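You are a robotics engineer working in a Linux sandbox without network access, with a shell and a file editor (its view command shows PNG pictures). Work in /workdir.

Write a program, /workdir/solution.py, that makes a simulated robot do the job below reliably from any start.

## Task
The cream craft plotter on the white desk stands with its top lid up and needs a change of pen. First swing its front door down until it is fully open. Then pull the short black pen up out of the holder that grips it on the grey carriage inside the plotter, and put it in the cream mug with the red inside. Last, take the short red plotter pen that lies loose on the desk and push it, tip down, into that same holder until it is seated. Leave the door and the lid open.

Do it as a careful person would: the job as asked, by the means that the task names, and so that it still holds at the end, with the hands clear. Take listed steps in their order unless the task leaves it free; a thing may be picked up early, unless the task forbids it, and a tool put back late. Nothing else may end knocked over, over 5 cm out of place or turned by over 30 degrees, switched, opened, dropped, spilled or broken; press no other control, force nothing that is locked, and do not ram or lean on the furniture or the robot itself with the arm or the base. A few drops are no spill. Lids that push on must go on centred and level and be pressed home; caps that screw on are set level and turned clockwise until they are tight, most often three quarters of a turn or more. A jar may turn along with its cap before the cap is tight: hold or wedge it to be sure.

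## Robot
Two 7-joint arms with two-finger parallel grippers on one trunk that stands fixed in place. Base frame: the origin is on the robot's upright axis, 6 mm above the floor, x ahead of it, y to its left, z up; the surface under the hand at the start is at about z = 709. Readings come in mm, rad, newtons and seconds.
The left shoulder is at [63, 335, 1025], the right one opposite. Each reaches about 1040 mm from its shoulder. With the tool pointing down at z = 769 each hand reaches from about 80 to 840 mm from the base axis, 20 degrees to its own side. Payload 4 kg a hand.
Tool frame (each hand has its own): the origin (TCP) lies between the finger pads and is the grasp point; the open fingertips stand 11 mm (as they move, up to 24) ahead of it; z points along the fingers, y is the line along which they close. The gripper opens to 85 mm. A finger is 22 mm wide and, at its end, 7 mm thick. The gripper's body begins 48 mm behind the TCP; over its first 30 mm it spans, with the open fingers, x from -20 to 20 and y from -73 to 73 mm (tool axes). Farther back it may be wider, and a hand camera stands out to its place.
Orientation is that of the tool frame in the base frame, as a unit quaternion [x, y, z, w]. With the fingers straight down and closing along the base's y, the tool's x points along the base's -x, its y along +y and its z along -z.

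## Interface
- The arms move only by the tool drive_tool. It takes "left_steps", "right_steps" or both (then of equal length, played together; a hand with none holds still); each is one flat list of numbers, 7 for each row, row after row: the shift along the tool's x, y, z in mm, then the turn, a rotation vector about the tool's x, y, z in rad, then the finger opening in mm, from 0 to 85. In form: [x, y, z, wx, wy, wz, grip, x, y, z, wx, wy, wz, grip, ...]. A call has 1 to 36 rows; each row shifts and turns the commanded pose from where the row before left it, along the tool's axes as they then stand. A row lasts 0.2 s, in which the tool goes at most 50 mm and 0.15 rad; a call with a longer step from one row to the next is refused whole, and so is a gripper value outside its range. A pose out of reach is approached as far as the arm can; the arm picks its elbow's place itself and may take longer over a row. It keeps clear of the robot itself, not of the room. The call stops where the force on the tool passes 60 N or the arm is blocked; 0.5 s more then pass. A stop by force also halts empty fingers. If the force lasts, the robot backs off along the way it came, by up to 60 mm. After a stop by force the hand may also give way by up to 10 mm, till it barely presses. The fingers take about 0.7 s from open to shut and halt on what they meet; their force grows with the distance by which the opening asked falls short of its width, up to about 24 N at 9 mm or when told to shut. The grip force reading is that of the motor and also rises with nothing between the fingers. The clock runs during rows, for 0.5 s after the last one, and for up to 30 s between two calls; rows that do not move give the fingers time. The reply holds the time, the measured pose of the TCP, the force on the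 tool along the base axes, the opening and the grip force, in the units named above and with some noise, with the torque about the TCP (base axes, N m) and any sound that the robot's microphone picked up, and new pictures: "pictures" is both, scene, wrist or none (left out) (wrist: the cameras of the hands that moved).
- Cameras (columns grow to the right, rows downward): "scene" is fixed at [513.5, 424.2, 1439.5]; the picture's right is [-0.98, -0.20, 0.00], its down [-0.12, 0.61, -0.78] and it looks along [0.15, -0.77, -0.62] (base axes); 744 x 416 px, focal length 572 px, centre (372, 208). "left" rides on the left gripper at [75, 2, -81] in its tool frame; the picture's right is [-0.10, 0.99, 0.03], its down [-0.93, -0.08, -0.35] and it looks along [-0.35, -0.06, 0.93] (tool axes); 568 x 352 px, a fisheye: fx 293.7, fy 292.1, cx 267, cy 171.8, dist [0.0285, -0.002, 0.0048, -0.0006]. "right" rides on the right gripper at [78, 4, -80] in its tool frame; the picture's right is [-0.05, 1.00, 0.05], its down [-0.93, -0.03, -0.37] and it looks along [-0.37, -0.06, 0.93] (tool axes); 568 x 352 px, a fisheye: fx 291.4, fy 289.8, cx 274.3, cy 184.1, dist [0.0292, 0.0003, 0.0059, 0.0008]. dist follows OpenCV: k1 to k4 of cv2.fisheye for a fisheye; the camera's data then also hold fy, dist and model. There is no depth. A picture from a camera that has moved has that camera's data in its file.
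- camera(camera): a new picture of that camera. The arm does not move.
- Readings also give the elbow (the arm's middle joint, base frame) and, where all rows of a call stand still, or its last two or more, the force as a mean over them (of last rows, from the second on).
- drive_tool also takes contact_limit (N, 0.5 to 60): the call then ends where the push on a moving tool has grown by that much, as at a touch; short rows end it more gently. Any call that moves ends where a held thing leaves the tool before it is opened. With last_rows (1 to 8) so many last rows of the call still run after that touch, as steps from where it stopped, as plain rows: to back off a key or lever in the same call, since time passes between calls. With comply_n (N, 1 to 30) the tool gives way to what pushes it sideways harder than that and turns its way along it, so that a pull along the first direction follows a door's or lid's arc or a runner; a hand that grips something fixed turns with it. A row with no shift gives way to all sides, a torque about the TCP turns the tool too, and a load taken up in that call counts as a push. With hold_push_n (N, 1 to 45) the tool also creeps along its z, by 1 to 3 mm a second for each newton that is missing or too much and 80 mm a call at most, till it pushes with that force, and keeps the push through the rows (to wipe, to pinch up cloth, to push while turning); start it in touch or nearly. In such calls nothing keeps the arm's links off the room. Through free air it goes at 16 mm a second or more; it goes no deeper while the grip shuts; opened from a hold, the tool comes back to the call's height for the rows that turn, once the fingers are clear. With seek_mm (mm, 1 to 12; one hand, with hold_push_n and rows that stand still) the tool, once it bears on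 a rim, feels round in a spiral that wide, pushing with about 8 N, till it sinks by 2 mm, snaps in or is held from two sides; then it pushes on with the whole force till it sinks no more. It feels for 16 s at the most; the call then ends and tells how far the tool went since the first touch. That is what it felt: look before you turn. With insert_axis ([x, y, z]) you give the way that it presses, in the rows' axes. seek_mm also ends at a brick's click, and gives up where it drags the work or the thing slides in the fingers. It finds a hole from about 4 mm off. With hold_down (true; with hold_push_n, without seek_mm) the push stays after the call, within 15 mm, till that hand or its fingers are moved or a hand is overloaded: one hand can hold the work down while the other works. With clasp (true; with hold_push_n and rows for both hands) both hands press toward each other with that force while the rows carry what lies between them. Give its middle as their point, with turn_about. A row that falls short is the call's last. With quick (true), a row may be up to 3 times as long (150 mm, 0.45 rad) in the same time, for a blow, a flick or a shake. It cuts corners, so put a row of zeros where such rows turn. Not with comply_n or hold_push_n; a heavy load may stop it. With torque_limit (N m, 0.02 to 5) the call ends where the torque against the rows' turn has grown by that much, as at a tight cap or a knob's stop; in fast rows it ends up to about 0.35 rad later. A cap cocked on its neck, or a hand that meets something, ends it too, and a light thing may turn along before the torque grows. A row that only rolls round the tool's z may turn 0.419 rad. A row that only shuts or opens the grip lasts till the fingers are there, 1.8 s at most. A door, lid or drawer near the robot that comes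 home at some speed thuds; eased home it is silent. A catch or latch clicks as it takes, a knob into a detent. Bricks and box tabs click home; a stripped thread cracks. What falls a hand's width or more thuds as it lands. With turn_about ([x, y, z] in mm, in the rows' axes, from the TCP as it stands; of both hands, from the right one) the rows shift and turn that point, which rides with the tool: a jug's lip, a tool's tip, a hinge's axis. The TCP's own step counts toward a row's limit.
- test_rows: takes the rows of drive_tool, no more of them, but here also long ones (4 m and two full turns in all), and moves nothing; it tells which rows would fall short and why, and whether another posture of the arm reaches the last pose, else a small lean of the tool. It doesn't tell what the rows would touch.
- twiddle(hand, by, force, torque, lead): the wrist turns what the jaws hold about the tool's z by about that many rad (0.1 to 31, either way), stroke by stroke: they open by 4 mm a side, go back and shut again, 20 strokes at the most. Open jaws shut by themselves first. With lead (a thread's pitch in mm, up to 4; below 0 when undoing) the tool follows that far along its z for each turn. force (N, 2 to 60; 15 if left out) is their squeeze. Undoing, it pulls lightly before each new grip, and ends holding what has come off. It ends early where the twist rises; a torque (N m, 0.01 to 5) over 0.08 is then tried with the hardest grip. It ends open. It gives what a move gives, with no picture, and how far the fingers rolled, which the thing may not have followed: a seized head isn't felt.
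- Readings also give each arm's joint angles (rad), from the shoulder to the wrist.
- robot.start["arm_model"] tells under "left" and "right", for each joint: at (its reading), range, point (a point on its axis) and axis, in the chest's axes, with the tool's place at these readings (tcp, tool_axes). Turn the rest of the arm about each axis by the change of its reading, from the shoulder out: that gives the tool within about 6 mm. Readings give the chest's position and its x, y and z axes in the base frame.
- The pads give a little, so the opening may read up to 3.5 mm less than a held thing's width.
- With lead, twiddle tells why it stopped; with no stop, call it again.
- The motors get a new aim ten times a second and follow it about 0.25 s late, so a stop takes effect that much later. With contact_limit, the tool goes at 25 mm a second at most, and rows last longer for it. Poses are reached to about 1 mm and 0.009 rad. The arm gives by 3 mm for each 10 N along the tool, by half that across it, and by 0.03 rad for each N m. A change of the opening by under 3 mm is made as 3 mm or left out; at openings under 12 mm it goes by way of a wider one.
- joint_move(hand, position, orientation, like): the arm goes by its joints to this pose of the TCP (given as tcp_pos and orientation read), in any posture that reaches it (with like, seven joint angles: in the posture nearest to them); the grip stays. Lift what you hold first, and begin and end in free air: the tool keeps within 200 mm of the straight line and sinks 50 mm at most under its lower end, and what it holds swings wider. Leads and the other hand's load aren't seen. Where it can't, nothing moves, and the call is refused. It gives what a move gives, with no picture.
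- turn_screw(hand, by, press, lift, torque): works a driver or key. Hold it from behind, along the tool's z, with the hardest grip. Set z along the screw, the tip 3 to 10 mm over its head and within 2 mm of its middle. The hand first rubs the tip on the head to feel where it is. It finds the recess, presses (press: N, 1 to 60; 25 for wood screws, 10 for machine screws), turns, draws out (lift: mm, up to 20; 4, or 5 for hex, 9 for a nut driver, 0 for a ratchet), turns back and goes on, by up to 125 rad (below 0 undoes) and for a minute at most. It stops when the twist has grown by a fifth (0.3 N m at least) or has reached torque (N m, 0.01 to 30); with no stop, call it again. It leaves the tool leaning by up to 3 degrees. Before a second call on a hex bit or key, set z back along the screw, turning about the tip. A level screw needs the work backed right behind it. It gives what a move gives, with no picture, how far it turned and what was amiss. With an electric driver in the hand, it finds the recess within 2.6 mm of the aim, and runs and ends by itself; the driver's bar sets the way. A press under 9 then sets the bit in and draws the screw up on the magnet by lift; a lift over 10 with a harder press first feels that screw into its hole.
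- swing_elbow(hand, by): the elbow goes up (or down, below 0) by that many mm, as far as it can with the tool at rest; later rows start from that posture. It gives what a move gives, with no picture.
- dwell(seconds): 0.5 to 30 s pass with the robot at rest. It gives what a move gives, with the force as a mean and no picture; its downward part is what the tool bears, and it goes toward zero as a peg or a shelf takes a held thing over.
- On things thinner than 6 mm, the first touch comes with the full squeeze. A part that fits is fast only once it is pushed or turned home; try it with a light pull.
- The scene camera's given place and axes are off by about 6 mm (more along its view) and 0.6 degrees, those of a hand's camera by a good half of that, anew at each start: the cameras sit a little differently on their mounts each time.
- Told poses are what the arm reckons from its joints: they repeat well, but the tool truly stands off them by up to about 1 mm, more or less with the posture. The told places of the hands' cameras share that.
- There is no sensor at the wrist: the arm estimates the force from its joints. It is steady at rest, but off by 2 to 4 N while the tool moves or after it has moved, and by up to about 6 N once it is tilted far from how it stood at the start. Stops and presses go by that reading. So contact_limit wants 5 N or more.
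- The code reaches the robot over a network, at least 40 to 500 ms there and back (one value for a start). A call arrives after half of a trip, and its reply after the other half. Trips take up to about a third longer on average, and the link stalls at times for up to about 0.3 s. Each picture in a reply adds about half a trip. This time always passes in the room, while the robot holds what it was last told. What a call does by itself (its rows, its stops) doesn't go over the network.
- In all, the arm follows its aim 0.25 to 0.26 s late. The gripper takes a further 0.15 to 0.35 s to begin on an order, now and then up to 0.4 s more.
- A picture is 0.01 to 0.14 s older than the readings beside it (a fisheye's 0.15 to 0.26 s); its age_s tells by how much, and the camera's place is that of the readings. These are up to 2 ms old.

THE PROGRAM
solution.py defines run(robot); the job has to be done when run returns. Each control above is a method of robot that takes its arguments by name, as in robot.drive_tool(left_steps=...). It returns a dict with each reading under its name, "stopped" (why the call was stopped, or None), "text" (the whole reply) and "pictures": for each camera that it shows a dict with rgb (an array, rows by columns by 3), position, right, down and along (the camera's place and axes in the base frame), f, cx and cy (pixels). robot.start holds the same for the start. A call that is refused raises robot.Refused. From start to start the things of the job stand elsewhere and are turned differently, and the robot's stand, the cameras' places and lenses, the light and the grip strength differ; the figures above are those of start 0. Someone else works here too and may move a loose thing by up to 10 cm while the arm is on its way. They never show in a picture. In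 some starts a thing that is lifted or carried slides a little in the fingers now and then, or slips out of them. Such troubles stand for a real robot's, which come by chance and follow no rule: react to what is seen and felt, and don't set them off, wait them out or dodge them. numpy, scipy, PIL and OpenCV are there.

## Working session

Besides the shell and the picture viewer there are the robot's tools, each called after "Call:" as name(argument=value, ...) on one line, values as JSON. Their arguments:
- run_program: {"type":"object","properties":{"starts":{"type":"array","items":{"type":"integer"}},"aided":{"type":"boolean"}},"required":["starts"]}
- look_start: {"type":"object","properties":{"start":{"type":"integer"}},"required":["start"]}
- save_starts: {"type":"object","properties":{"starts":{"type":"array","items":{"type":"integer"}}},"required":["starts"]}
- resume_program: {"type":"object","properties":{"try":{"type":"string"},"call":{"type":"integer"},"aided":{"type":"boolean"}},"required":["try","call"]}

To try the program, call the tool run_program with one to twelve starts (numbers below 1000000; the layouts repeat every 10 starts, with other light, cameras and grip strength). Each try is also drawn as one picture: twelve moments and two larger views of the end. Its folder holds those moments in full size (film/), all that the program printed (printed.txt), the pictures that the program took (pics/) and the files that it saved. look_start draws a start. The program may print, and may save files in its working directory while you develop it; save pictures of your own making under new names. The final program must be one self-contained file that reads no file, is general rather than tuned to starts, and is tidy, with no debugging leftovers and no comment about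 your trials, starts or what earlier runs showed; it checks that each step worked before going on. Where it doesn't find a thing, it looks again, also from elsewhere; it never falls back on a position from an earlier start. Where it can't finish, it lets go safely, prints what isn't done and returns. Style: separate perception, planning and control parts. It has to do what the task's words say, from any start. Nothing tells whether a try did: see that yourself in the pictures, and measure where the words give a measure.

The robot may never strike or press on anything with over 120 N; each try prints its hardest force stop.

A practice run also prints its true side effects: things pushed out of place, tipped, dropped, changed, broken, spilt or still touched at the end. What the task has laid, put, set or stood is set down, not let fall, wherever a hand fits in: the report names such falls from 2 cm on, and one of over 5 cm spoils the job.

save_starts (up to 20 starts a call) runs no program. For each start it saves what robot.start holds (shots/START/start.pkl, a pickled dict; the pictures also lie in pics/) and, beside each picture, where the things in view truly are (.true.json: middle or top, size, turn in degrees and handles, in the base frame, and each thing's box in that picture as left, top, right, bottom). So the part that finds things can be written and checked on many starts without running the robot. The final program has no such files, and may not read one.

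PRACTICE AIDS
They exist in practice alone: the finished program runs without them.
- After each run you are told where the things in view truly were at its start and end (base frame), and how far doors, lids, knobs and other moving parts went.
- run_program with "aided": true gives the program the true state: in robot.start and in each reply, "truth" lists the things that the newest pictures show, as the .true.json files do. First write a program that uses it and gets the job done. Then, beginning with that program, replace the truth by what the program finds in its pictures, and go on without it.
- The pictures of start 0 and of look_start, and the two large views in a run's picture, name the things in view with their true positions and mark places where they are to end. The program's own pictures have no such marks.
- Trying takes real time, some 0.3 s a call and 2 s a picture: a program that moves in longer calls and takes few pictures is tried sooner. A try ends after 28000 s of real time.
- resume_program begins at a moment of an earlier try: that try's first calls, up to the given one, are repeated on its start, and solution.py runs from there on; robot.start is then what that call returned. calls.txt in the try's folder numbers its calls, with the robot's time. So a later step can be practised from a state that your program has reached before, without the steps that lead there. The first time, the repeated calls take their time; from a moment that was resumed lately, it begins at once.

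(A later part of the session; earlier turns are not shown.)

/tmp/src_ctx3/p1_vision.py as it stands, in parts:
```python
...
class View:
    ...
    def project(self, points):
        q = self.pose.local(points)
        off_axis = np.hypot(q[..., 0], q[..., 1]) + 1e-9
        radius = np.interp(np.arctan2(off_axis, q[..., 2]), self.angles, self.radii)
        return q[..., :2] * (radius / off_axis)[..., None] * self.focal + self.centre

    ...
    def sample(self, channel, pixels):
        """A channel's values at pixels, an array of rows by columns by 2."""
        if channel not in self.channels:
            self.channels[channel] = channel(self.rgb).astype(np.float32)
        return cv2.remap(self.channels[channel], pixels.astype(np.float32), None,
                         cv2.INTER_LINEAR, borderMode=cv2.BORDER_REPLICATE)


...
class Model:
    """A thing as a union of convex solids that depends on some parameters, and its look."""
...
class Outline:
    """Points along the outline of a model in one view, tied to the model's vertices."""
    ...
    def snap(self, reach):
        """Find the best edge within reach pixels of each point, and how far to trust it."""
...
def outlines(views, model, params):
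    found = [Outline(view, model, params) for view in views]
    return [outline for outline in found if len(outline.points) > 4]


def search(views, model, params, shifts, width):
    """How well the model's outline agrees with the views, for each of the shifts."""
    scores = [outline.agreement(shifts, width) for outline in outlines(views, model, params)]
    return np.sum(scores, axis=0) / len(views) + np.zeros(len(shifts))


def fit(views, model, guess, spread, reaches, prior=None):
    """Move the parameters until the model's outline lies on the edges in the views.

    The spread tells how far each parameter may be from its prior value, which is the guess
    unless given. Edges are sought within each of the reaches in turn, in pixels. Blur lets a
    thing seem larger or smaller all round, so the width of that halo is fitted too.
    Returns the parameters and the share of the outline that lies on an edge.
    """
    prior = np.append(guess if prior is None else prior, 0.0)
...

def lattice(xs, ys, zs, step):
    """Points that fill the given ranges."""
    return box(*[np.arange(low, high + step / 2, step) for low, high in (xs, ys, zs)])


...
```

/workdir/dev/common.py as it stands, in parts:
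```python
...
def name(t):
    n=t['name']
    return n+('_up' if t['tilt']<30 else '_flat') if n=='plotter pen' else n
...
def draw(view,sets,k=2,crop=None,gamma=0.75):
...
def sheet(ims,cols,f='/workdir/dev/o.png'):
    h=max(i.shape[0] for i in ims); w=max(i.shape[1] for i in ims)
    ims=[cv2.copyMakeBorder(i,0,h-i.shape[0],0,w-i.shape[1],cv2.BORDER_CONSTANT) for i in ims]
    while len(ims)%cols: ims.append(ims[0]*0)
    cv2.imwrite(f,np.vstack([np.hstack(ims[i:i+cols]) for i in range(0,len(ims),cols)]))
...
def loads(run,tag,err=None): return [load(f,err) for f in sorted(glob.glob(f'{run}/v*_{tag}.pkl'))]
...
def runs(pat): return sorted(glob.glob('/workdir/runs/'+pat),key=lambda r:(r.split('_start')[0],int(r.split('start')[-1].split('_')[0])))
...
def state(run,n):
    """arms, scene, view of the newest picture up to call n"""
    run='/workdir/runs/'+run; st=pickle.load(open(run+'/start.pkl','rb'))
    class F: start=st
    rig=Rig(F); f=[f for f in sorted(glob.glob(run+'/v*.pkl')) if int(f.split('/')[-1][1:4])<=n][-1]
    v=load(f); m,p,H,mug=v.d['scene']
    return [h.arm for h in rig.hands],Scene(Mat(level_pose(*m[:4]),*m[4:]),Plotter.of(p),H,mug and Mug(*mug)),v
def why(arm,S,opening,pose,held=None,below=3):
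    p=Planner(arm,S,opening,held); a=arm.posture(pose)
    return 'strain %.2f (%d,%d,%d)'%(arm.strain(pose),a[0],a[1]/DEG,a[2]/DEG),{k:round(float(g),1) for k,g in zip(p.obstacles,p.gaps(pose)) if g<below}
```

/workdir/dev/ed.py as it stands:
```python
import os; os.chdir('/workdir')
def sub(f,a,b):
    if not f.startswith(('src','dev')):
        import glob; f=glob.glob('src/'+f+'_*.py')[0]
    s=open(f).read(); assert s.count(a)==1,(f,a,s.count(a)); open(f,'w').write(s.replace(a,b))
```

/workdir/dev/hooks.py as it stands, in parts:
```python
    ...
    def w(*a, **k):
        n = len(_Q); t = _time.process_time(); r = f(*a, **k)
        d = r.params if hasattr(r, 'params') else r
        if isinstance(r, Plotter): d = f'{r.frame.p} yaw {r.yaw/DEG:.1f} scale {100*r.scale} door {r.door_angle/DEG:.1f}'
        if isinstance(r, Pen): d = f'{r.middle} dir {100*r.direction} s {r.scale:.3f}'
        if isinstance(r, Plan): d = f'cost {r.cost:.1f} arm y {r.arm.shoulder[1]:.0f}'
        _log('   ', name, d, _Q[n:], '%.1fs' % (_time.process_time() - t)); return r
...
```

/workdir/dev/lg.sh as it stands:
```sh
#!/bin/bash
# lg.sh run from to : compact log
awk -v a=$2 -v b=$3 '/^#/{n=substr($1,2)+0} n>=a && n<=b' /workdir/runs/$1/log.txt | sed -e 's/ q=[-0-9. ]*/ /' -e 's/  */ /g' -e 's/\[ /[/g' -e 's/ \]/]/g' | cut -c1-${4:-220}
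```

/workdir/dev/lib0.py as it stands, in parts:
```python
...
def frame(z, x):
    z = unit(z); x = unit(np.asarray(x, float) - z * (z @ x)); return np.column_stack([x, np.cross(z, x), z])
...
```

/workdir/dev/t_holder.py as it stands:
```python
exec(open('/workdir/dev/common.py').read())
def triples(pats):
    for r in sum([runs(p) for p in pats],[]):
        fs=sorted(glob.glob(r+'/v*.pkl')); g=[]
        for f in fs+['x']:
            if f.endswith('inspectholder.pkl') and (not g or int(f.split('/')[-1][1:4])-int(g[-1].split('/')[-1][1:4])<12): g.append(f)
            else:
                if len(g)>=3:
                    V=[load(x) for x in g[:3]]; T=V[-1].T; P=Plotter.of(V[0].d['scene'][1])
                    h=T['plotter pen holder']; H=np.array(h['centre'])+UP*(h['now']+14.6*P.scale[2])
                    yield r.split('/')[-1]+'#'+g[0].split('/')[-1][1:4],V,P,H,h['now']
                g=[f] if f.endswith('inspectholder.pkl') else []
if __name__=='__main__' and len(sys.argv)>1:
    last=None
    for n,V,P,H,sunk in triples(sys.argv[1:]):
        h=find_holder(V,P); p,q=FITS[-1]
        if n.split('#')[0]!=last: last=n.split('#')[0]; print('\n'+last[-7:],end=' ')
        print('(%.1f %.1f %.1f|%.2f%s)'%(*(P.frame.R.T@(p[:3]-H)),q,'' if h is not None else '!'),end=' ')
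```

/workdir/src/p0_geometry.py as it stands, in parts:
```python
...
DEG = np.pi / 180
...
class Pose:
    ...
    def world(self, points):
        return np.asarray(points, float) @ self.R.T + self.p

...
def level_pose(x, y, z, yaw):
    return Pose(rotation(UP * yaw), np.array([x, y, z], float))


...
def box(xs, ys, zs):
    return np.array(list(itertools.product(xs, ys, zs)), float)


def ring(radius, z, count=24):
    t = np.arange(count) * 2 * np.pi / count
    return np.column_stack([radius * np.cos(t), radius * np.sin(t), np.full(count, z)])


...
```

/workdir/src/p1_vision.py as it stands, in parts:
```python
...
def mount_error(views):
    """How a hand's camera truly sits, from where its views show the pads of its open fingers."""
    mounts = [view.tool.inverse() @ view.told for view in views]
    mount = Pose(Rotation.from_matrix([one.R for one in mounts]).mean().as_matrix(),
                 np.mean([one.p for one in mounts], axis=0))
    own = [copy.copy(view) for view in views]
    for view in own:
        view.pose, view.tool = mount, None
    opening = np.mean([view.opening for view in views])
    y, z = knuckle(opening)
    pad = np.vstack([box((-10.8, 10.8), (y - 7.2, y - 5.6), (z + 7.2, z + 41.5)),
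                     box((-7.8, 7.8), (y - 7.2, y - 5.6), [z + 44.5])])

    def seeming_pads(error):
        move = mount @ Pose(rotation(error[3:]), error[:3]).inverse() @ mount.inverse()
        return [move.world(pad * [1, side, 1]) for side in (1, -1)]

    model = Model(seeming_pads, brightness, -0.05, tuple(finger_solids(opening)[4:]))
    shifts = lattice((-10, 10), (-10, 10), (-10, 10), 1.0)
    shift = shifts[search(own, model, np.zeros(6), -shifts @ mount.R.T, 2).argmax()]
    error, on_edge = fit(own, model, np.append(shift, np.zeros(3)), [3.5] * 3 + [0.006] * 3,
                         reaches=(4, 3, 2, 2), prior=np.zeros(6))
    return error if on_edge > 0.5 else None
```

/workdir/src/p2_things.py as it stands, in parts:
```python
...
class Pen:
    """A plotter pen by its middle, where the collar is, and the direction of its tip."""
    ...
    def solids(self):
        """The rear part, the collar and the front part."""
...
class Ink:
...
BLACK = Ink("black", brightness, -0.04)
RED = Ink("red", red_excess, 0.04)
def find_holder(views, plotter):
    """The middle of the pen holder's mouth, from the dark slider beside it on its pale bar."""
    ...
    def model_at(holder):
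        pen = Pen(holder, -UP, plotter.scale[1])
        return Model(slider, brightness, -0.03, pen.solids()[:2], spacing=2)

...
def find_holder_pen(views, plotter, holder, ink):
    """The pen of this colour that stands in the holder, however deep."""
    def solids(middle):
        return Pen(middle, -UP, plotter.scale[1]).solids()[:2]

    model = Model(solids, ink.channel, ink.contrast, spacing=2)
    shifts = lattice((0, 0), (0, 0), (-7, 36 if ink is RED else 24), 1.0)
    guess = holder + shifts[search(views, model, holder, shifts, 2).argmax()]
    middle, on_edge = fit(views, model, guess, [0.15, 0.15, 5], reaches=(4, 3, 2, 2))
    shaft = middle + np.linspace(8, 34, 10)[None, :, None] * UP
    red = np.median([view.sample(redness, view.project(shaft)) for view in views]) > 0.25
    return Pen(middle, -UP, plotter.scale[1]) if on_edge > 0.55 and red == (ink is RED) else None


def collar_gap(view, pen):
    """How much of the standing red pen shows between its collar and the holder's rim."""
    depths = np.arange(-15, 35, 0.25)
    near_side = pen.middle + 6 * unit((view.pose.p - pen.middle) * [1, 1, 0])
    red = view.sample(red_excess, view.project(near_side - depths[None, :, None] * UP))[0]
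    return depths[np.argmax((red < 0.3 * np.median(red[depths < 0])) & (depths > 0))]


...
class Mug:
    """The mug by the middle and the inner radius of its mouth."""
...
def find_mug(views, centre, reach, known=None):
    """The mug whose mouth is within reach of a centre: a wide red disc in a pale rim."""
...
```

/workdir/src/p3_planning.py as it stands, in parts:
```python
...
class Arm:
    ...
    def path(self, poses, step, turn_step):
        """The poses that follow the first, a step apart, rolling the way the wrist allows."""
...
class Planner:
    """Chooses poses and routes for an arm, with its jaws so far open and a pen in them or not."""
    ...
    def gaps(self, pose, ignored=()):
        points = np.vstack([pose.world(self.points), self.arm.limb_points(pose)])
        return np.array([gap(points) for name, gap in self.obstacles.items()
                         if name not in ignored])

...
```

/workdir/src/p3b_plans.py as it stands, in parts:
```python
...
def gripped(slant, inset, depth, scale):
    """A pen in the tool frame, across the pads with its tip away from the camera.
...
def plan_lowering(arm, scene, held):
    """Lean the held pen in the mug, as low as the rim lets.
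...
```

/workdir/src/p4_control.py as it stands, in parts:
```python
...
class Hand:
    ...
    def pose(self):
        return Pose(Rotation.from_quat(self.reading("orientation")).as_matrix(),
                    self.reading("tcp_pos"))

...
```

View /workdir/dev/o.png

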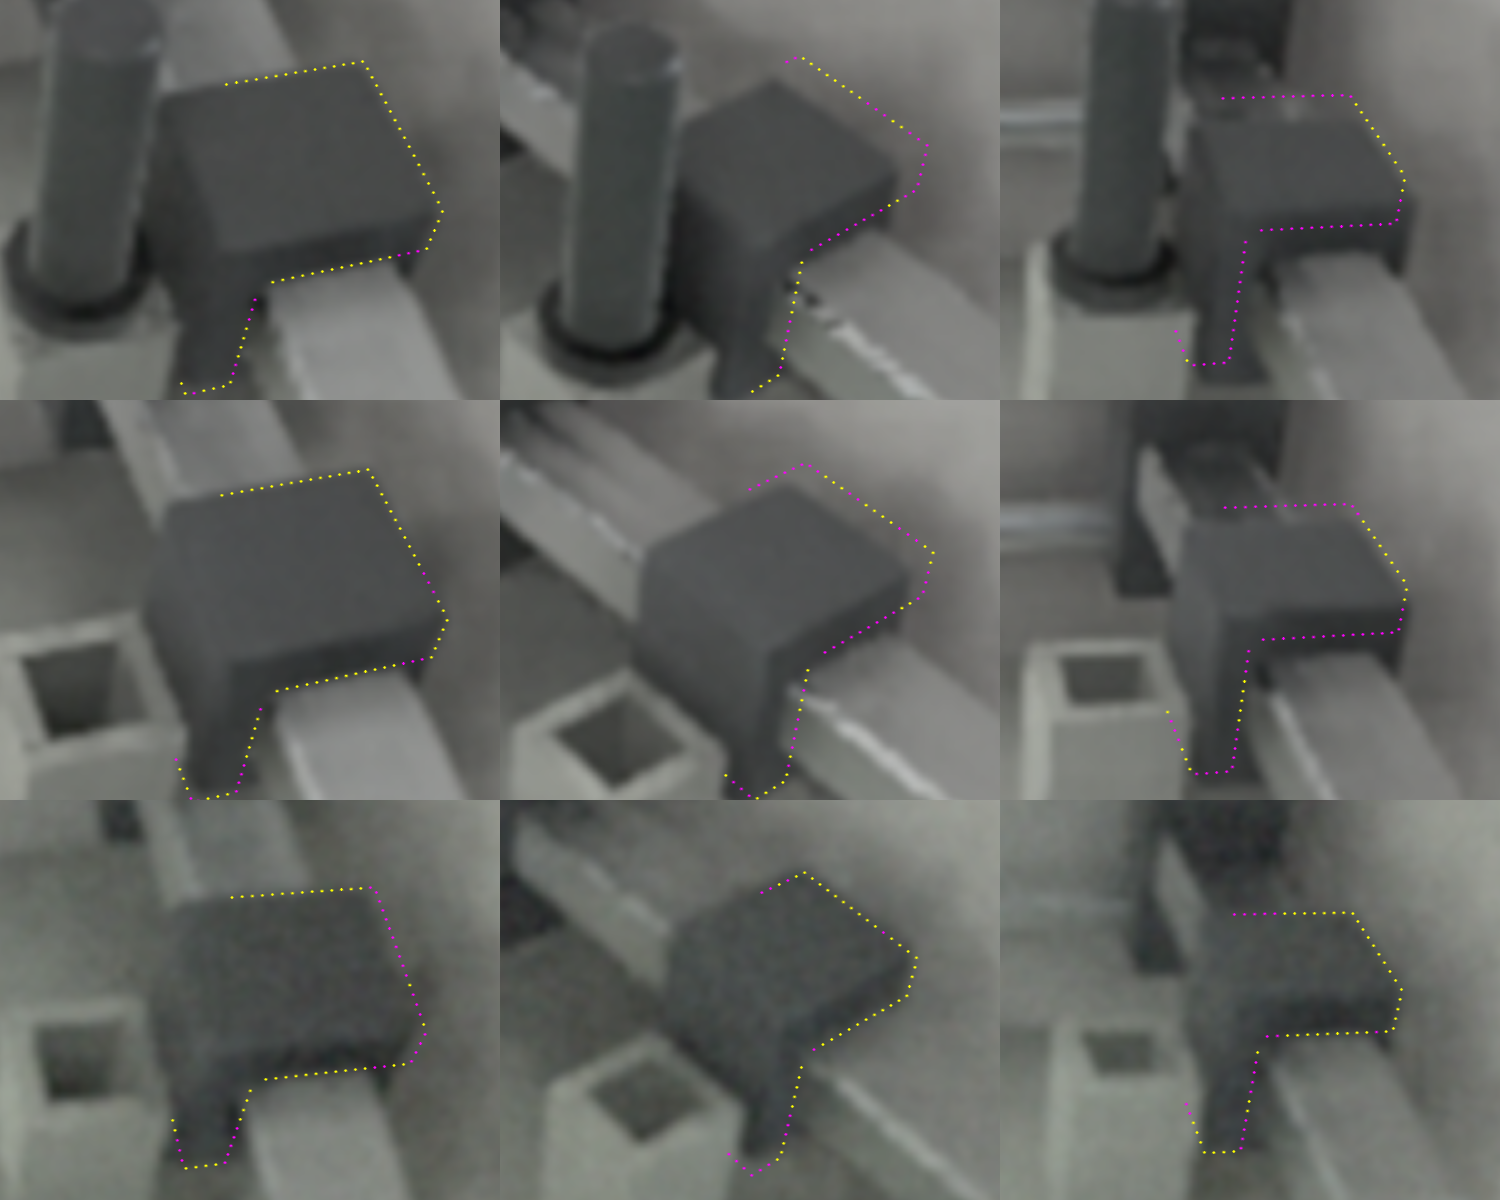

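```bash
cd /workdir && cat > /tmp/e.py <<'E'
exec(open('/workdir/dev/ed.py').read())
s=open('src/p1_vision.py').read()
a=s.index('def fit('); b=s.index('def lattice')
s=s[:a]+'''def fit(views, model, guess, spread, reaches, prior=None, play=1.5):
    """Move the parameters until the model's outline lies on the edges in the views.

    The spread tells how far each parameter may be from its prior value, which is the guess
    unless given. Edges are sought within each of the reaches in turn, in pixels. Also fitted
    are the halo that blur puts round a thing, and a shift of each view by about play pixels,
    since an arm stands a little off its told pose.
    Returns the parameters and the share of the outline that lies on an edge.
    """
    count = len(guess)
    prior = np.append(guess if prior is None else prior, np.zeros(1 + 2 * len(views)))
    spread = np.maximum([*spread, 1.0, *[play] * 2 * len(views)], 1e-6)
    scaled = (np.append(guess, prior[count:]) - prior) / spread

    def misses(x):
        params, halo, shifts = np.split(prior + x * spread, [count, count + 1])
        vertices, shifts = np.vstack(model.solids(params)), dict(zip(views, shifts.reshape(-1, 2)))
        return halo + np.concatenate([one.misses(vertices, shifts[one.view]) for one in found])

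    def residuals(x):
        miss = misses(x) / (reach / 4)
        return np.concatenate([trust * np.sign(miss) * np.sqrt(np.log1p(miss**2)), 2 * x])

    for reach in reaches:
        found = outlines(views, model, (prior + scaled * spread)[:count])
        if not found:
            return np.array(guess, float), 0.0
        for outline in found:
            outline.snap(reach)
        trust = np.concatenate([outline.trust for outline in found])
        scaled = least_squares(residuals, scaled, method="lm", max_nfev=15 * len(scaled)).x
    on_edge = (abs(misses(scaled)) < 1.5) & (trust >= 0.5)
    return (prior + scaled * spread)[:count], float(on_edge.mean())


'''+s[b:]
open('src/p1_vision.py','w').write(s)
E
grep -n "def snap" -A6 src/p1_vision.py
```

```text
160:    def snap(self, reach):
161-        """Find the best edge within reach pixels of each point, and how far to trust it."""
162-        blur = max(0.7, reach / 8)
163-        offsets = np.arange(-reach - 3, reach + 3.1, 0.5)
164-        pixels = self.view.project(self.points)
165-        across = pixels[:, None] + offsets[:, None] * self.normals[:, None]
166-        along = (self.normals[:, ::-1] * [1, -1])[:, None]
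```

```bash
cd /workdir && cat >> /tmp/e.py <<'E'
sub('p1','''    def snap(self, reach):
        """Find the best edge within reach pixels of each point, and how far to trust it."""''','''    def snap(self, reach, shift):
        """Find the best edge within reach pixels of each shifted point, and how far to trust it."""''')
sub('p1','''        pixels = self.view.project(self.points)
        across''','''        pixels = self.view.project(self.points) + shift
        across''')
sub('p1','''    def misses(self, vertices):
        return np.sum((self.view.project(self.mix @ vertices) - self.edges) * self.normals, axis=1)''','''    def misses(self, vertices, shift):
        pixels = self.view.project(self.mix @ vertices) + shift
        return np.sum((pixels - self.edges) * self.normals, axis=1)''')
sub('p1','''    def misses(x):
        params, halo, shifts = np.split(prior + x * spread, [count, count + 1])
        vertices, shifts = np.vstack(model.solids(params)), dict(zip(views, shifts.reshape(-1, 2)))
''','''    def unpacked(x):
        params, halo, shifts = np.split(prior + x * spread, [count, count + 1])
        return params, halo, dict(zip(views, shifts.reshape(-1, 2)))

    def misses(x):
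        params, halo, shifts = unpacked(x)
        vertices = np.vstack(model.solids(params))
''')
sub('p1','''        found = outlines(views, model, (prior + scaled * spread)[:count])''','''        params, _, shifts = unpacked(scaled)
        found = outlines(views, model, params)''')
sub('p1','outline.snap(reach)','outline.snap(reach, shifts[outline.view])')
sub('p1','return (prior + scaled * spread)[:count], float','return unpacked(scaled)[0], float')
sub('p2','[6, 6, 0.7], reaches=(6, 4, 2, 2))\n    return holder','[6, 6, 0.7], reaches=(10, 6, 4, 2, 2))\n    return holder')
sub('p2','scores = search(views, model_at(start), start, shifts, 3)','scores = search(views, model_at(start), start, shifts, 5)')
E
python3 /tmp/e.py; time python3 dev/t_holder.py '022*' '021*' '017*'
```

```text
start30 (-1.0 1.1 1.0|0.76) (-1.4 0.9 0.8|0.77) (-1.6 0.8 0.6|0.81) (-1.3 0.5 0.9|0.84) 
start31 (1.3 1.4 0.8|0.84) (1.6 0.3 0.7|0.80) (-0.1 0.0 0.2|0.83) (-0.6 0.1 0.5|0.78) 
start32 (-2.1 0.7 -1.5|0.71) (-1.6 0.9 -1.0|0.74) (-2.8 1.7 -1.6|0.77) (-1.1 1.6 -1.0|0.79) (-1.6 0.9 -1.9|0.82) (-1.3 2.9 -1.6|0.76) (-0.9 1.3 -2.2|0.82) (-0.8 1.3 -2.4|0.81) 
start33 (-1.6 1.2 1.9|0.75) (1.0 0.1 1.8|0.81) (0.1 0.2 2.1|0.82) 
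start34 (1.0 0.2 -1.6|0.83) (1.5 1.4 -1.5|0.84) (1.1 1.6 -1.8|0.80) (1.1 1.0 -1.3|0.79) 
start35 (0.4 -0.7 -0.5|0.80) (0.1 -1.2 -0.6|0.82) (0.1 -1.3 -0.7|0.86) (-0.5 -0.6 -0.5|0.85) 
start36 (0.0 0.4 -0.6|0.80) (-0.5 0.7 -0.7|0.77) (-0.3 0.7 0.1|0.84) (0.1 0.2 -0.7|0.76) 
start37 (-0.2 -0.3 -1.2|0.73) (-1.1 0.3 -1.4|0.76) (-0.1 -0.2 -1.4|0.75) (-0.6 0.3 -1.4|0.80) (-0.6 -0.3 -1.4|0.72) (-0.8 0.0 -1.4|0.76) 
start38 (-1.7 -1.1 -1.8|0.82) (-1.5 -0.8 -1.8|0.82) (0.2 0.2 -1.3|0.83) (0.2 0.7 -1.8|0.79) (-0.8 -1.4 -1.9|0.85) 
start39 (-0.6 -0.0 -2.2|0.76) (-0.6 -0.2 -2.2|0.79) (0.0 0.6 -2.7|0.80) (1.0 0.5 -2.0|0.74) 
_start4 (-1.3 0.3 -0.4|0.80) (-0.8 0.3 -0.4|0.82) (-1.4 0.2 -0.3|0.86) (-1.5 0.3 -0.1|0.83) 
_start5 (0.8 -0.3 -1.1|0.83) (0.9 -0.3 -1.0|0.82) (0.8 -0.0 -0.1|0.80) (0.3 0.3 -1.2|0.78) 
_start6 (0.1 -1.1 -1.8|0.86) (-0.1 -0.8 -1.2|0.88) (-0.2 -1.4 -1.4|0.84) (0.7 -1.1 -1.7|0.86) 
start12 (-0.2 -0.2 -0.7|0.76) (-1.0 0.4 -0.7|0.72) (-0.5 -0.1 -0.7|0.73) 
_start2 (-0.8 0.6 -0.4|0.79) (-1.2 1.0 -0.4|0.74) (-1.1 1.5 -0.3|0.74) (-1.0 0.7 -0.5|0.78) (-1.2 1.3 -0.6|0.77) (-1.0 0.7 -0.5|0.80) (-1.0 1.3 -0.5|0.79) 
_start3 (-0.1 0.1 -0.6|0.81) (-0.2 0.3 -0.6|0.76) (0.2 -0.9 -0.7|0.83) (0.1 -0.0 -1.5|0.82) (0.4 0.4 -0.7|0.78) 
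_start6 (-0.5 -0.3 -1.2|0.83) (-0.4 -0.3 -1.3|0.84) (-1.1 -0.3 -1.5|0.75) (-1.7 0.3 -1.2|0.65) (-1.7 -0.6 -1.3|0.75) (-1.6 0.3 -1.5|0.63) (-1.2 -1.4 -1.8|0.63) 
real	0m39.609s
user	0m39.620s
sys	0m0.128s
```

```bash
cd /workdir && cat > /tmp/e.py <<'E'
exec(open('/workdir/dev/ed.py').read())
sub('p1','reaches=(4, 3, 2, 2), prior=np.zeros(6))','reaches=(4, 3, 2, 2), prior=np.zeros(6), play=0.0)')
sub('p2','[6, 6, 0.7], reaches=(10','[6, 6, 2], reaches=(10')
E
python3 /tmp/e.py; cat > dev/t_rise.py <<'E'
import sys; pats=sys.argv[1:]; sys.argv=sys.argv[:1]
exec(open('/workdir/dev/t_holder.py').read())
last=None; E=[]
for n,V,P,H,sunk in triples(pats):
    h=find_holder(V,P)
    if n.split('#')[0]!=last: last=n.split('#')[0]; print('\n'+last[-7:],end=' ')
    E.append(P.frame.R.T@(h-H))
    t=[t for t in V[-1].d['pens'] if t['tilt']<20 and np.linalg.norm((t['centre']-H)[:2])<6]
    o=''
    for ink in (BLACK,RED):
        p=find_holder_pen(V,P,h,ink); q=FITS[-1][1]
        if p: o+='%s%.1f/%.2f g%.0f '%(ink.name[0].upper(),(p.middle[2]-h[2])-(t[0]['centre'][2]-H[2]) if t else 99,q,collar_gap(min(V,key=lambda v:v.pose.p[2]),p) if ink is RED else 0)
        elif not t and ink is BLACK: o+='-%.2f'%q
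    print('(%s)'%(o.strip() or 'MISS'),end=' ')
print(); print(np.mean(E,0),np.std(E,0),np.abs(E).max(0))
E
python3 dev/t_rise.py '022*' '021*'
```

```text
start30 (B-1.0/0.85 g0) (-0.47) (R0.9/0.98 g15) (R-1.5/1.00 g3) 
start31 (B-0.2/0.75 g0) (-0.42) (R-0.5/0.98 g13) (R-1.5/0.97 g2) 
start32 (B-0.5/0.79 g0) (B0.7/0.79 g0) (-0.36) (-0.37) (-0.33) (-0.32) (-0.25) (-0.29) 
start33 (-0.32) (R0.3/0.98 g9) (R-1.3/0.96 g2) 
start34 (B-0.6/0.94 g0) (-0.42) (R0.8/0.98 g13) (R-1.4/0.99 g2) 
start35 (B0.2/0.81 g0) (-0.43) (R0.4/0.93 g14) (R-0.4/0.98 g2) 
start36 (B0.1/0.85 g0) (-0.28) (R-0.8/0.98 g14) (R-0.8/1.00 g1) 
start37 (B-0.5/0.79 g0) (-0.43) (-0.44) (-0.43) (-0.43) (-0.40) 
start38 (B-0.0/0.77 g0) (-0.44) (R-0.4/0.95 g16) (R-0.6/0.98 g2) (R-1.1/0.95 g2) 
start39 (B-0.3/0.81 g0) (-0.39) (R0.4/0.96 g14) (R-1.6/1.00 g2) 
_start4 (B-1.7/0.81 g0) (-0.47) (R-0.5/0.97 g14) (R-2.1/0.99 g2) 
_start5 (B0.2/0.80 g0) (-0.39) (R-0.9/1.00 g11) (R-0.6/0.99 g2) 
_start6 (B0.3/0.69 g0) (-0.45) (R-0.5/0.94 g16) (R-1.1/0.95 g2) 
start12 (B-0.3/0.70 g0) (-0.35) (R-0.3/0.99 g3) 
[ 0.22 -0.13 -1.55] [0.92 0.75 1.33] [2.26 1.99 5.12]
```

```bash
cd /workdir && python3 - <<'E'
exec(open('/workdir/dev/ed.py').read())
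sub('p2','if on_edge > 0.55 and red ==','if on_edge > 0.57 and red ==')
E
cat runs/022_start37/printed.txt; bash dev/lg.sh 022_start37 70 175 150 | grep -v "set_jaws\|raise_elbow\|inspect\|find_holder\|locate_plotter\|locateplotter" | head -90
```

```text
Trouble: the pen doesn't get into the mug.
Trouble: no hand gets a good grip on the black pen.
Trouble: the black pen is no longer where it was.
Trouble: the black pen is no longer where it was.
Trouble: the black pen is no longer where it was.
Trouble: the black pen is no longer where it was.
Not done: putting the black pen in the mug, putting the red pen in the holder, seating the red pen.
#71 t=101 l move<travel<stow_black_pen p=[-267.5 -268.5 203.1] F=[1 0 0] o=10.2 ez=1313 !! held off [1.3 0.5 -1.8] tilt 35 vs 35
#72 t=102 l move<travel<stow_black_pen p=[-265.9 -268. 204.4] F=[0 0 -1] o=10.2 ez=1313 !! held off [1.2 1.2 -1.5] tilt 35 vs 35
#73 pic left stowblackpen
 find_mug None [0.74] 0.0s
#75 t=106 l move<travel<locate_mug p=[-344.8 -151.1 261.7] F=[1 1 -2] o=10.2 ez=1311 !! held off [1.2 0.5 -1.2] tilt 0 vs 0
#76 t=107 l move<travel<locate_mug p=[-346.4 -152. 260.3] F=[1 0 -1] o=10.2 ez=1309 !! held off [1.6 0.4 -1.3] tilt 0 vs 1
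#77 pic left locatemug
#80 t=113 l move<travel<locate_mug p=[-332.8 -242.9 222.6] F=[-1 1 -2] o=10.2 ez=1392 !! held off [1.1 0.8 -1.3] tilt 15 vs 16
#81 pic left locatemug
 find_mug Mug(mouth=array([587.3, -125.4, 807.7]), radius=np.float64(43.90200519056874)) [1.0, 0.33, 0.34, 1.0, 0.27, 0.37] 0.4s
 plan_lowering cost 0.9 arm y 334 [] 0.1s
#83 t=115 l move<travel<stow_black_pen p=[-266.4 -268.2 204.1] F=[1 1 0] o=10.2 ez=1336 !! held off [1. 0.7 -0.9] tilt 35 vs 35
#84 pic left stowblackpen
 find_mug None [0.79] 0.0s
#86 t=118 l move<travel<locate_mug p=[-347.5 -151.8 262.6] F=[1 0 -1] o=9.9 ez=1373 !! held off [0.4 1.1 -0.8] tilt 0 vs 0
#87 t=119 l move<travel<locate_mug p=[-346.2 -151.9 261.3] F=[0 0 -1] o=9.9 ez=1372 !! held off [0.9 0.4 -0.7] tilt 0 vs 0
#88 pic left locatemug
#91 t=123 l move<travel<locate_mug p=[-333. -242.4 223.2] F=[0 1 -1] o=9.9 ez=1393 !! held off [0.9 1.1 -0.7] tilt 15 vs 15
#92 pic left locatemug
 find_mug Mug(mouth=array([587.7, -125.2, 808.4]), radius=np.float64(44.1150171931433)) [1.0, 0.36, 0.36, 1.0, 0.21, 0.35] 0.4s
 plan_lowering cost 1.1 arm y 334 [] 0.0s
#94 t=126 l move<travel<stow_black_pen p=[-267.4 -268. 205.] F=[0 0 -1] o=9.9 ez=1336 !! held off [1.1 0.7 -1.] tilt 35 vs 35
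#95 pic left stowblackpen
 find_mug None [0.73] 0.0s
#97 t=128 l move<travel<locate_mug p=[-346.1 -152.5 262.7] F=[0 -1 -2] o=9.9 ez=1372 !! held off [0.3 0.3 -0.9] tilt 1 vs 1
#98 t=129 l move<travel<locate_mug p=[-346.4 -151.5 262.4] F=[-1 -1 -2] o=9.9 ez=1370 !! held off [0.2 0.7 -1.4] tilt 1 vs 0
#99 pic left locatemug
#102 t=134 l move<travel<locate_mug p=[-333.2 -241.5 222.5] F=[0 1 -2] o=9.9 ez=1394 !! held off [-0. 0.7 0.2] tilt 14 vs 15
#103 t=135 l move<travel<locate_mug p=[-333.1 -242.6 223.5] F=[0 1 -2] o=9.9 ez=1393 !! held off [0.1 1. 0.4] tilt 15 vs 15
#104 pic left locatemug
 find_mug Mug(mouth=array([587.8, -125. , 808.7]), radius=np.float64(44.09391534206678)) [1.0, 0.38, 0.35, 1.0, 0.23, 0.38] 0.4s
 plan_lowering cost 1.2 arm y 334 [] 0.1s
#106 t=137 l move<travel<stow_black_pen p=[-266.7 -267.7 205.5] F=[0 -1 1] o=9.9 ez=1335 !! held off [-0.1 0.7 0.3] tilt 34 vs 35
#107 pic left stowblackpen
 find_mug None [0.77] 0.0s
#109 t=140 l move<travel<locate_mug p=[-346.7 -151.9 263.6] F=[1 -1 -2] o=9.9 ez=1374 !! held off [-0.8 1. 2.7] tilt 3 vs 0
#110 t=141 l move<travel<locate_mug p=[-345.5 -152. 262.2] F=[0 0 -1] o=9.9 ez=1373 !! held off [-0.5 1.1 2.4] tilt 3 vs 0
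#111 pic left locatemug
#114 t=145 l move<travel<locate_mug p=[-333. -242.1 223.4] F=[-1 0 0] o=9.9 ez=1393 !! held off [-0.6 0.8 2.3] tilt 12 vs 15
#115 pic left locatemug
 find_mug Mug(mouth=array([588. , -125.4, 808.2]), radius=np.float64(44.24587690503664)) [1.0, 0.33, 1.0, 0.24, 0.36] 0.3s
#117 t=151 l move<travel<lay_down p=[-182.8 19.6 87.9] F=[1 -2 1] o=9.9 ez=1211 !! held off [0.6 0.9 3.5] tilt 89 vs 94
#118 t=153 l move<travel<lay_down p=[-181.8 18.7 88.1] F=[0 -3 0] o=9.9 ez=1210 !! held off [0.5 0.9 3.8] tilt 89 vs 94
#119 t=158 l feel<lay_down<recover p=[-182.7 19.4 28.2] F=[1 -1 1] o=9.9 ez=1171 !! stopped in row 21 (left hand): the force on the tool changed by as
#120 t=159 r feel<lay_down<recover p=[-543.5 -568.4 425.5] F=[0 0 2] o=85.1 ez=1439 
#121 t=160 l move<lay_down<recover p=[-182.7 19.4 28.2] F=[1 -1 1] o=9.9 ez=1171 !! held off [1.1 0.8 3.8] tilt 89 vs 95
#123 t=163 l move<lay_down<recover p=[-182.4 18.4 88.3] F=[2 0 -3] o=16.6 ez=1209 
#124 t=166 l regroup<recover p=[-182.3 17.7 200.3] F=[1 -2 -2] o=16.6 ez=1265 
#125 t=167 l regroup<recover p=[-236.9 20.5 279.9] F=[1 -2 0] o=16.6 ez=1333 
#126 t=171 l settle<regroup<recover p=[-236.3 19.5 279.9] F=[0 2 -1] o=16.6 ez=1426 
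 find_plotter [808.5 187.4 703.9] yaw 6.1 scale [99.6 99.8 100.2] door 89.2 [0.95] 1.7s
#146 t=194 l move<travel<locate_pen p=[-291.1 -4.8 165.] F=[2 -1 -2] o=85.1 ez=1403 
#147 pic left locatepen
 find_lying_pen [613.7 145.4 712.1] dir [-31.7 -94.5 7.8] s 0.997 [0.0, 0.0, 0.95, 0.84, 0.63, 0.66] 0.5s
 plan_lowering cost 7.8 arm y 334 [] 0.0s
 plan_lowering None [] 0.0s
 plan_lowering cost 4.3 arm y 334 [] 0.0s
 plan_lowering cost 4.3 arm y -335 [] 0.0s
 plan_lowering None [] 0.0s
 plan_lowering cost 4.3 arm y 334 [] 0.0s
 plan_lowering cost 4.3 arm y -335 [] 0.0s
 plan_lowering cost 5.9 arm y 334 [] 0.0s
 plan_lowering None [] 0.0s
 plan_lowering cost 4.3 arm y 334 [] 0.0s
 plan_lowering cost 4.3 arm y -335 [] 0.0s
 plan_lowering None [] 0.0s
 plan_lowering cost 4.3 arm y 334 [] 0.1s
 plan_lowering cost 4.3 arm y -335 [] 0.1s
 plan_lowering None [] 0.0s
 plan_lowering cost 4.3 arm y 334 [] 0.1s
 plan_lowering cost 4.3 arm y -335 [] 0.0s
 plan_lowering None [] 0.0s
 plan_lowering cost 4.3 arm y 334 [] 0.1s
 plan_lowering cost 4.3 arm y -335 [] 0.1s
 plan_lowering None [] 0.0s
 plan_lowering cost 4.3 arm y 334 [] 0.1s
 plan_lowering cost 4.3 arm y -335 [] 0.1s
 plan_lowering None [] 0.0s
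 plan_lowering cost 4.3 arm y 334 [] 0.1s
 plan_lowering cost 4.3 arm y -335 [] 0.1s
 plan_lowering cost 3.5 arm y 334 [] 0.1s
 plan_lowering None [] 0.0s
 plan_lowering cost 4.3 arm y 334 [] 0.1s
 plan_lowering cost 4.3 arm y -335 [] 0.1s
 plan_taking cost 4.4 arm y 334 [] 4.6s
#149 t=203 l move<travel<pick_up p=[-186.1 5. 139.1] F=[-1 -1 1] o=85.1 ez=1305 
#150 pic left pickup
 find_lying_pen [613.9 145.7 712.1] dir [-30.8 -94.8 7.8] s 0.999 [0.95, 0.57] 0.2s
#152 t=207 l move<pick_up<bring p=[-186.8 5. 59.5] F=[2 0 2] o=22.4 ez=1271 
#153 pic left pickup
```

```bash
cd /workdir && bash dev/lg.sh 022_start37 153 330 130 | grep  "find_lying\|plan_taking\|grasp<\|release<\|move<pick_up.*held\|find_mug" | head -40; cat > /tmp/a.py <<'E'
exec(open('/workdir/dev/common.py').read())
r='/workdir/runs/022_start37'
V=loads(r,'stowblackpen')[:1]; v=V[0]; m=Mug(*v.d['scene'][3])
model = Model(lambda params: [ring(params[3], 0, 48) + params[:3]], paleness, -0.12)
find_mug([v],m.mouth,160,m); p=FITS[-1][0]; print(p,m)
o=Outline(v,model,p); o.snap(2,0); ok=(abs(o.misses(np.vstack(model.solids(p)),0))<1.5)&(o.trust>=.5)
ims=[draw(v,[o.points[ok],o.points[~ok]],k=1.5)]
W=loads(r,'pickup'); print([w.file[-14:] for w in W])
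ims+=[draw(w,[],k=1.5) for w in W[-2:]]+[draw(w,[],k=1.5) for w in loads(r,'locatepen')[-1:]]
sheet(ims,2)
E
python3 /tmp/a.py
```

```text
 find_lying_pen [613.2 145.5 712.2] dir [-31.3 -94.7 7.8] s 1.017 [0.96, 0.53] 0.3s
#156 t=215 l set_jaws<grasp<pick_up p=[-186.6 4.1 27.6] F=[1 0 0] o=10.2 ez=1252 
#158 t=217 l move<pick_up<bring p=[-186.6 4.9 85.3] F=[1 -1 -2] o=10.2 ez=1284 !! held off [0.2 -1.1 -2.2] tilt 94 vs 94
#163 t=226 l set_jaws<release<lay_down p=[-187.9 4.7 28.6] F=[2 -2 1] o=17.6 ez=1254 
 find_lying_pen [613. 145.9 712.1] dir [-32.1 -94.4 7.8] s 0.995 [0.0, 0.0, 0.97, 0.72, 0.86, 0.7] 0.5s
 plan_taking cost 4.4 arm y 334 [] 4.6s
 find_lying_pen [612.3 145.6 712.1] dir [-32. -94.4 7.9] s 1.000 [0.96, 0.8] 0.2s
 find_lying_pen [612.2 146. 712.2] dir [-31.8 -94.5 7.9] s 1.015 [0.99, 0.8] 0.2s
#179 t=256 l set_jaws<grasp<pick_up p=[-187.8 4.4 27.7] F=[2 -2 0] o=10.2 ez=1253 
#181 t=258 l move<pick_up<bring p=[-188. 5.4 85.] F=[1 -1 -2] o=10.2 ez=1283 !! held off [0.1 -0.4 -2.5] tilt 94 vs 95
#186 t=266 l set_jaws<release<lay_down p=[-188.4 2.9 29.1] F=[0 1 0] o=17.6 ez=1253 
 find_lying_pen [612.4 145.5 712.1] dir [-32. -94.4 7.8] s 0.988 [0.0, 0.0, 0.93, 0.78, 0.74, 0.65] 0.4s
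 plan_taking cost 4.4 arm y 334 [] 4.6s
 find_lying_pen [612.1 144.8 712.1] dir [-31.5 -94.6 7.8] s 1.004 [0.93, 0.73] 0.2s
 find_lying_pen [611.7 145. 712.2] dir [-31.9 -94.4 8.] s 1.023 [0.97, 0.77] 0.2s
#201 t=296 l set_jaws<grasp<pick_up p=[-188.6 4. 27.8] F=[0 0 1] o=10.2 ez=1253 
#203 t=298 l move<pick_up<bring p=[-188.6 4.4 85.] F=[2 0 -1] o=10.2 ez=1283 !! held off [0.4 -0.5 -2.5] tilt 94 vs 95
#208 t=311 l set_jaws<release<lay_down p=[-211. -45.5 27.7] F=[0 -1 2] o=17.6 ez=1194 
 find_lying_pen [613.4 147.2 712.1] dir [31.7 94.5 7.8] s 0.980 [0.0, 0.0, 0.88, 0.7, 0.62, 0.7] 0.5s
 plan_taking cost 5.2 arm y 334 [] 5.0s
 find_lying_pen [613.1 147.2 712.1] dir [32.3 94.3 7.8] s 1.006 [0.92, 0.75] 0.3s
 find_lying_pen [613. 147.3 712.1] dir [32.4 94.3 7.7] s 0.998 [0.84, 0.58] 0.2s
#242 t=366 l set_jaws<grasp<pick_up p=[-208.4 -42.4 27.8] F=[1 0 1] o=10.2 ez=1255 
#244 t=368 l move<pick_up<bring p=[-208.5 -41.2 86.] F=[1 -2 -2] o=10.2 ez=1285 !! held off [1.4 -0.8 -1.7] tilt 93 vs 94
#250 t=382 l set_jaws<release<lay_down p=[-180.6 -6.8 27.6] F=[-2 0 3] o=16.3 ez=1214 
 find_lying_pen [613.1 146.5 712.1] dir [-74.9 -65.8 7.8] s 0.993 [0.0, 0.0, 0.74, 0.73, 0.7, 0.92] 0.5s
 plan_taking cost 4.8 arm y 334 [] 4.6s
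 find_lying_pen None [0.58, 0.59] 0.6s
 find_lying_pen None [0.62, 0.54] 0.3s
 find_lying_pen [613.2 146.1 712.1] dir [-75.3 -65.3 7.8] s 1.002 [0.0, 0.0, 0.73, 0.71, 0.82, 0.49] 0.7s
 plan_taking cost 5.2 arm y 334 [] 4.6s
 find_lying_pen None [0.65, 0.64] 0.3s
 find_lying_pen None [0.73, 0.62] 0.3s
 find_lying_pen [613.5 145.3 712.2] dir [-75.2 -65.4 7.8] s 1.000 [0.0, 0.0, 0.73, 0.67, 0.85, 0.57] 0.5s
 plan_taking cost 5.9 arm y 334 [] 4.7s
 find_lying_pen None [0.59, 0.59] 0.3s
 find_lying_pen None [0.62, 0.56] 0.2s
[ 588.06 -125.1   807.18   44.44] Mug(mouth=array([ 588.2 , -125.44,  807.19]), radius=np.float64(44.49929353458188))
['150_pickup.pkl', '153_pickup.pkl', '157_pickup.pkl', '173_pickup.pkl', '176_pickup.pkl', '180_pickup.pkl', '194_pickup.pkl', '198_pickup.pkl', '202_pickup.pkl', '236_pickup.pkl', '239_pickup.pkl', '243_pickup.pkl', '260_pickup.pkl', '287_pickup.pkl', '314_pickup.pkl', '342_pickup.pkl']
```

View /workdir/dev/o.png

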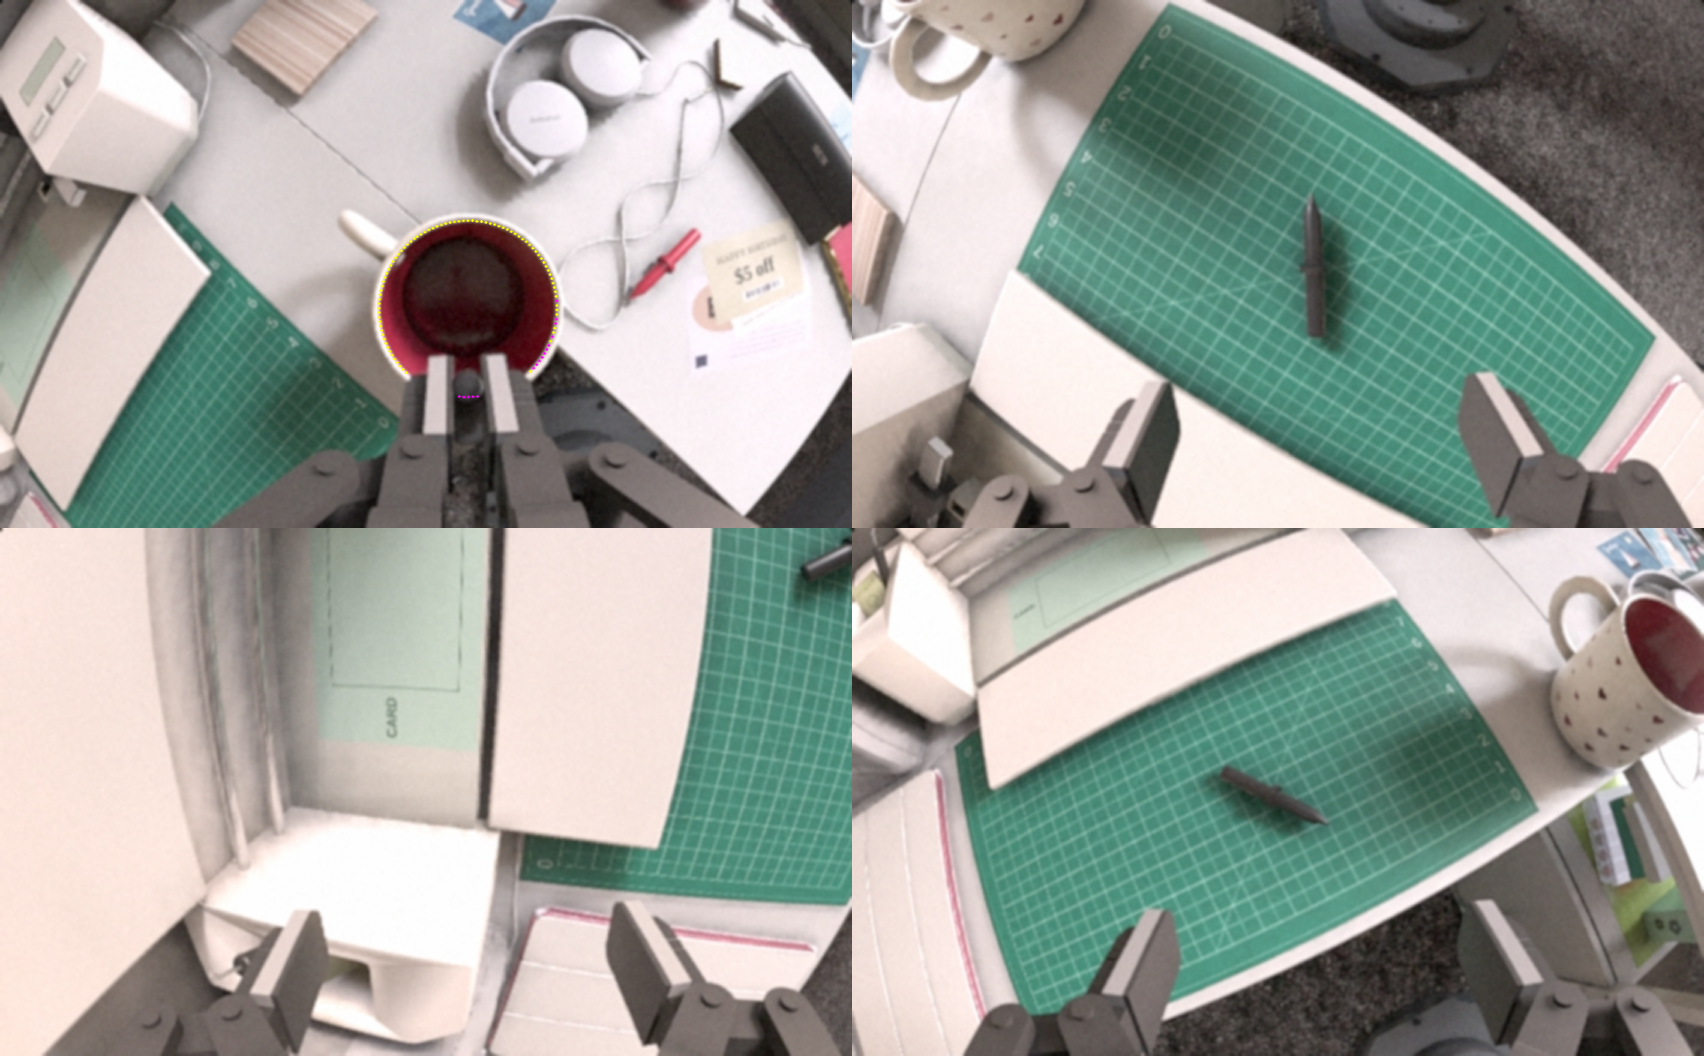

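```bash
cd /workdir && cat > /tmp/a.py <<'E'
exec(open('/workdir/dev/common.py').read())
arms,S,v=state('022_start37',157)
held=Pen(*v.d['held']); print(held, np.arctan2(held.direction[2],-held.direction[0])/DEG)
_b=Planner.best
def best(self,options,*a,**k):
    for c,ps in sorted(options,key=lambda o:o[0])[:5]: print(round(c,1),[why(self.arm,S,17,p,held,0.01) for p in ps], [round(self.gaps(p).min(),1) for p in self.arm.path(ps[1:],15,.2)])
    return _b(self,options,*a,**k)
Planner.best=best
print(plan_lowering(arms[0],S,held) is not None)
Planner.best=_b
for sl in range(-20,50,10):
    print(sl,[(lambda p:p and round(p.cost,1))(plan_lowering(arms[0],S,gripped(sl*DEG,i,d,1.0))) for i,d in ((14,4.5),(14,6),(12,3),(8,8),(57,4.5))])
E
python3 /tmp/a.py
```

```text
Pen(middle=array([26.1 ,  0.7 , 21.47]), direction=array([1., 0., 0.]), scale=np.float64(1.0167266842506133)) 179.96890058266032
False
-20 [None, None, None, None, None]
-10 [None, None, None, None, None]
0 [np.float64(7.6), np.float64(7.8), np.float64(7.0), np.float64(6.4), None]
10 [np.float64(5.9), np.float64(6.2), np.float64(5.3), np.float64(4.7), None]
20 [np.float64(3.5), np.float64(3.9), np.float64(2.8), np.float64(2.3), None]
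30 [np.float64(2.0), np.float64(2.3), np.float64(1.2), np.float64(1.5), None]
40 [np.float64(0.5), np.float64(0.7), np.float64(0.4), np.float64(0.5), None]
```

```bash
cd /workdir; cat > /tmp/a.py <<'E'
exec(open('/workdir/dev/common.py').read())
def shade(view, mug, desk_height, ch):
    middle = np.append(mug.mouth[:2], desk_height + Mug.FLOOR + 15)
    strips = box(np.arange(-32, 33), np.arange(-20, 21), [0]).reshape(65, 41, 3)
    shades = []
    for yaw in np.arange(0, 180, 6) * DEG:
        level = view.sample(ch, view.project(level_pose(*middle, yaw).world(strips)))
        profile = np.convolve(level.mean(1), np.ones(7) / 7, "valid")
        shades.append(np.minimum(profile[:-20], profile[20:]) - profile[10:-10])
    return np.max(shades)
ims=[]
for r in runs('022*')+runs('021*'):
    V=loads(r,'mugshowspen'); o=[]
    for v in V:
        m=Mug(*v.d['scene'][3]); z=v.d['scene'][0][2]
        o.append([round(float(shade(v,m,z,c)),3) for c in (lightness,redness)])
        if '022' in r: ims.append(draw(v,[],k=1.2,crop=(m.mouth,160,160)))
    print(r[-7:],o)
sheet(ims,8)
E
python3 /tmp/a.py
```

```text
start30 [[0.02, 0.024], [0.09, 0.103]]
start31 [[0.057, 0.058], [0.146, 0.064]]
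start32 [[-0.018, 0.009], [0.257, 0.119]]
start33 [[0.004, 0.03], [0.241, 0.105]]
start34 [[-0.024, 0.018], [0.253, 0.047]]
start35 [[0.067, 0.063], [0.175, 0.079]]
start36 [[-0.009, 0.019], [0.234, 0.037]]
start37 [[0.01, 0.027]]
start38 [[0.048, 0.056], [0.12, 0.085]]
start39 [[0.078, 0.065], [0.162, 0.067]]
_start4 []
_start5 []
_start6 []
start12 []
```

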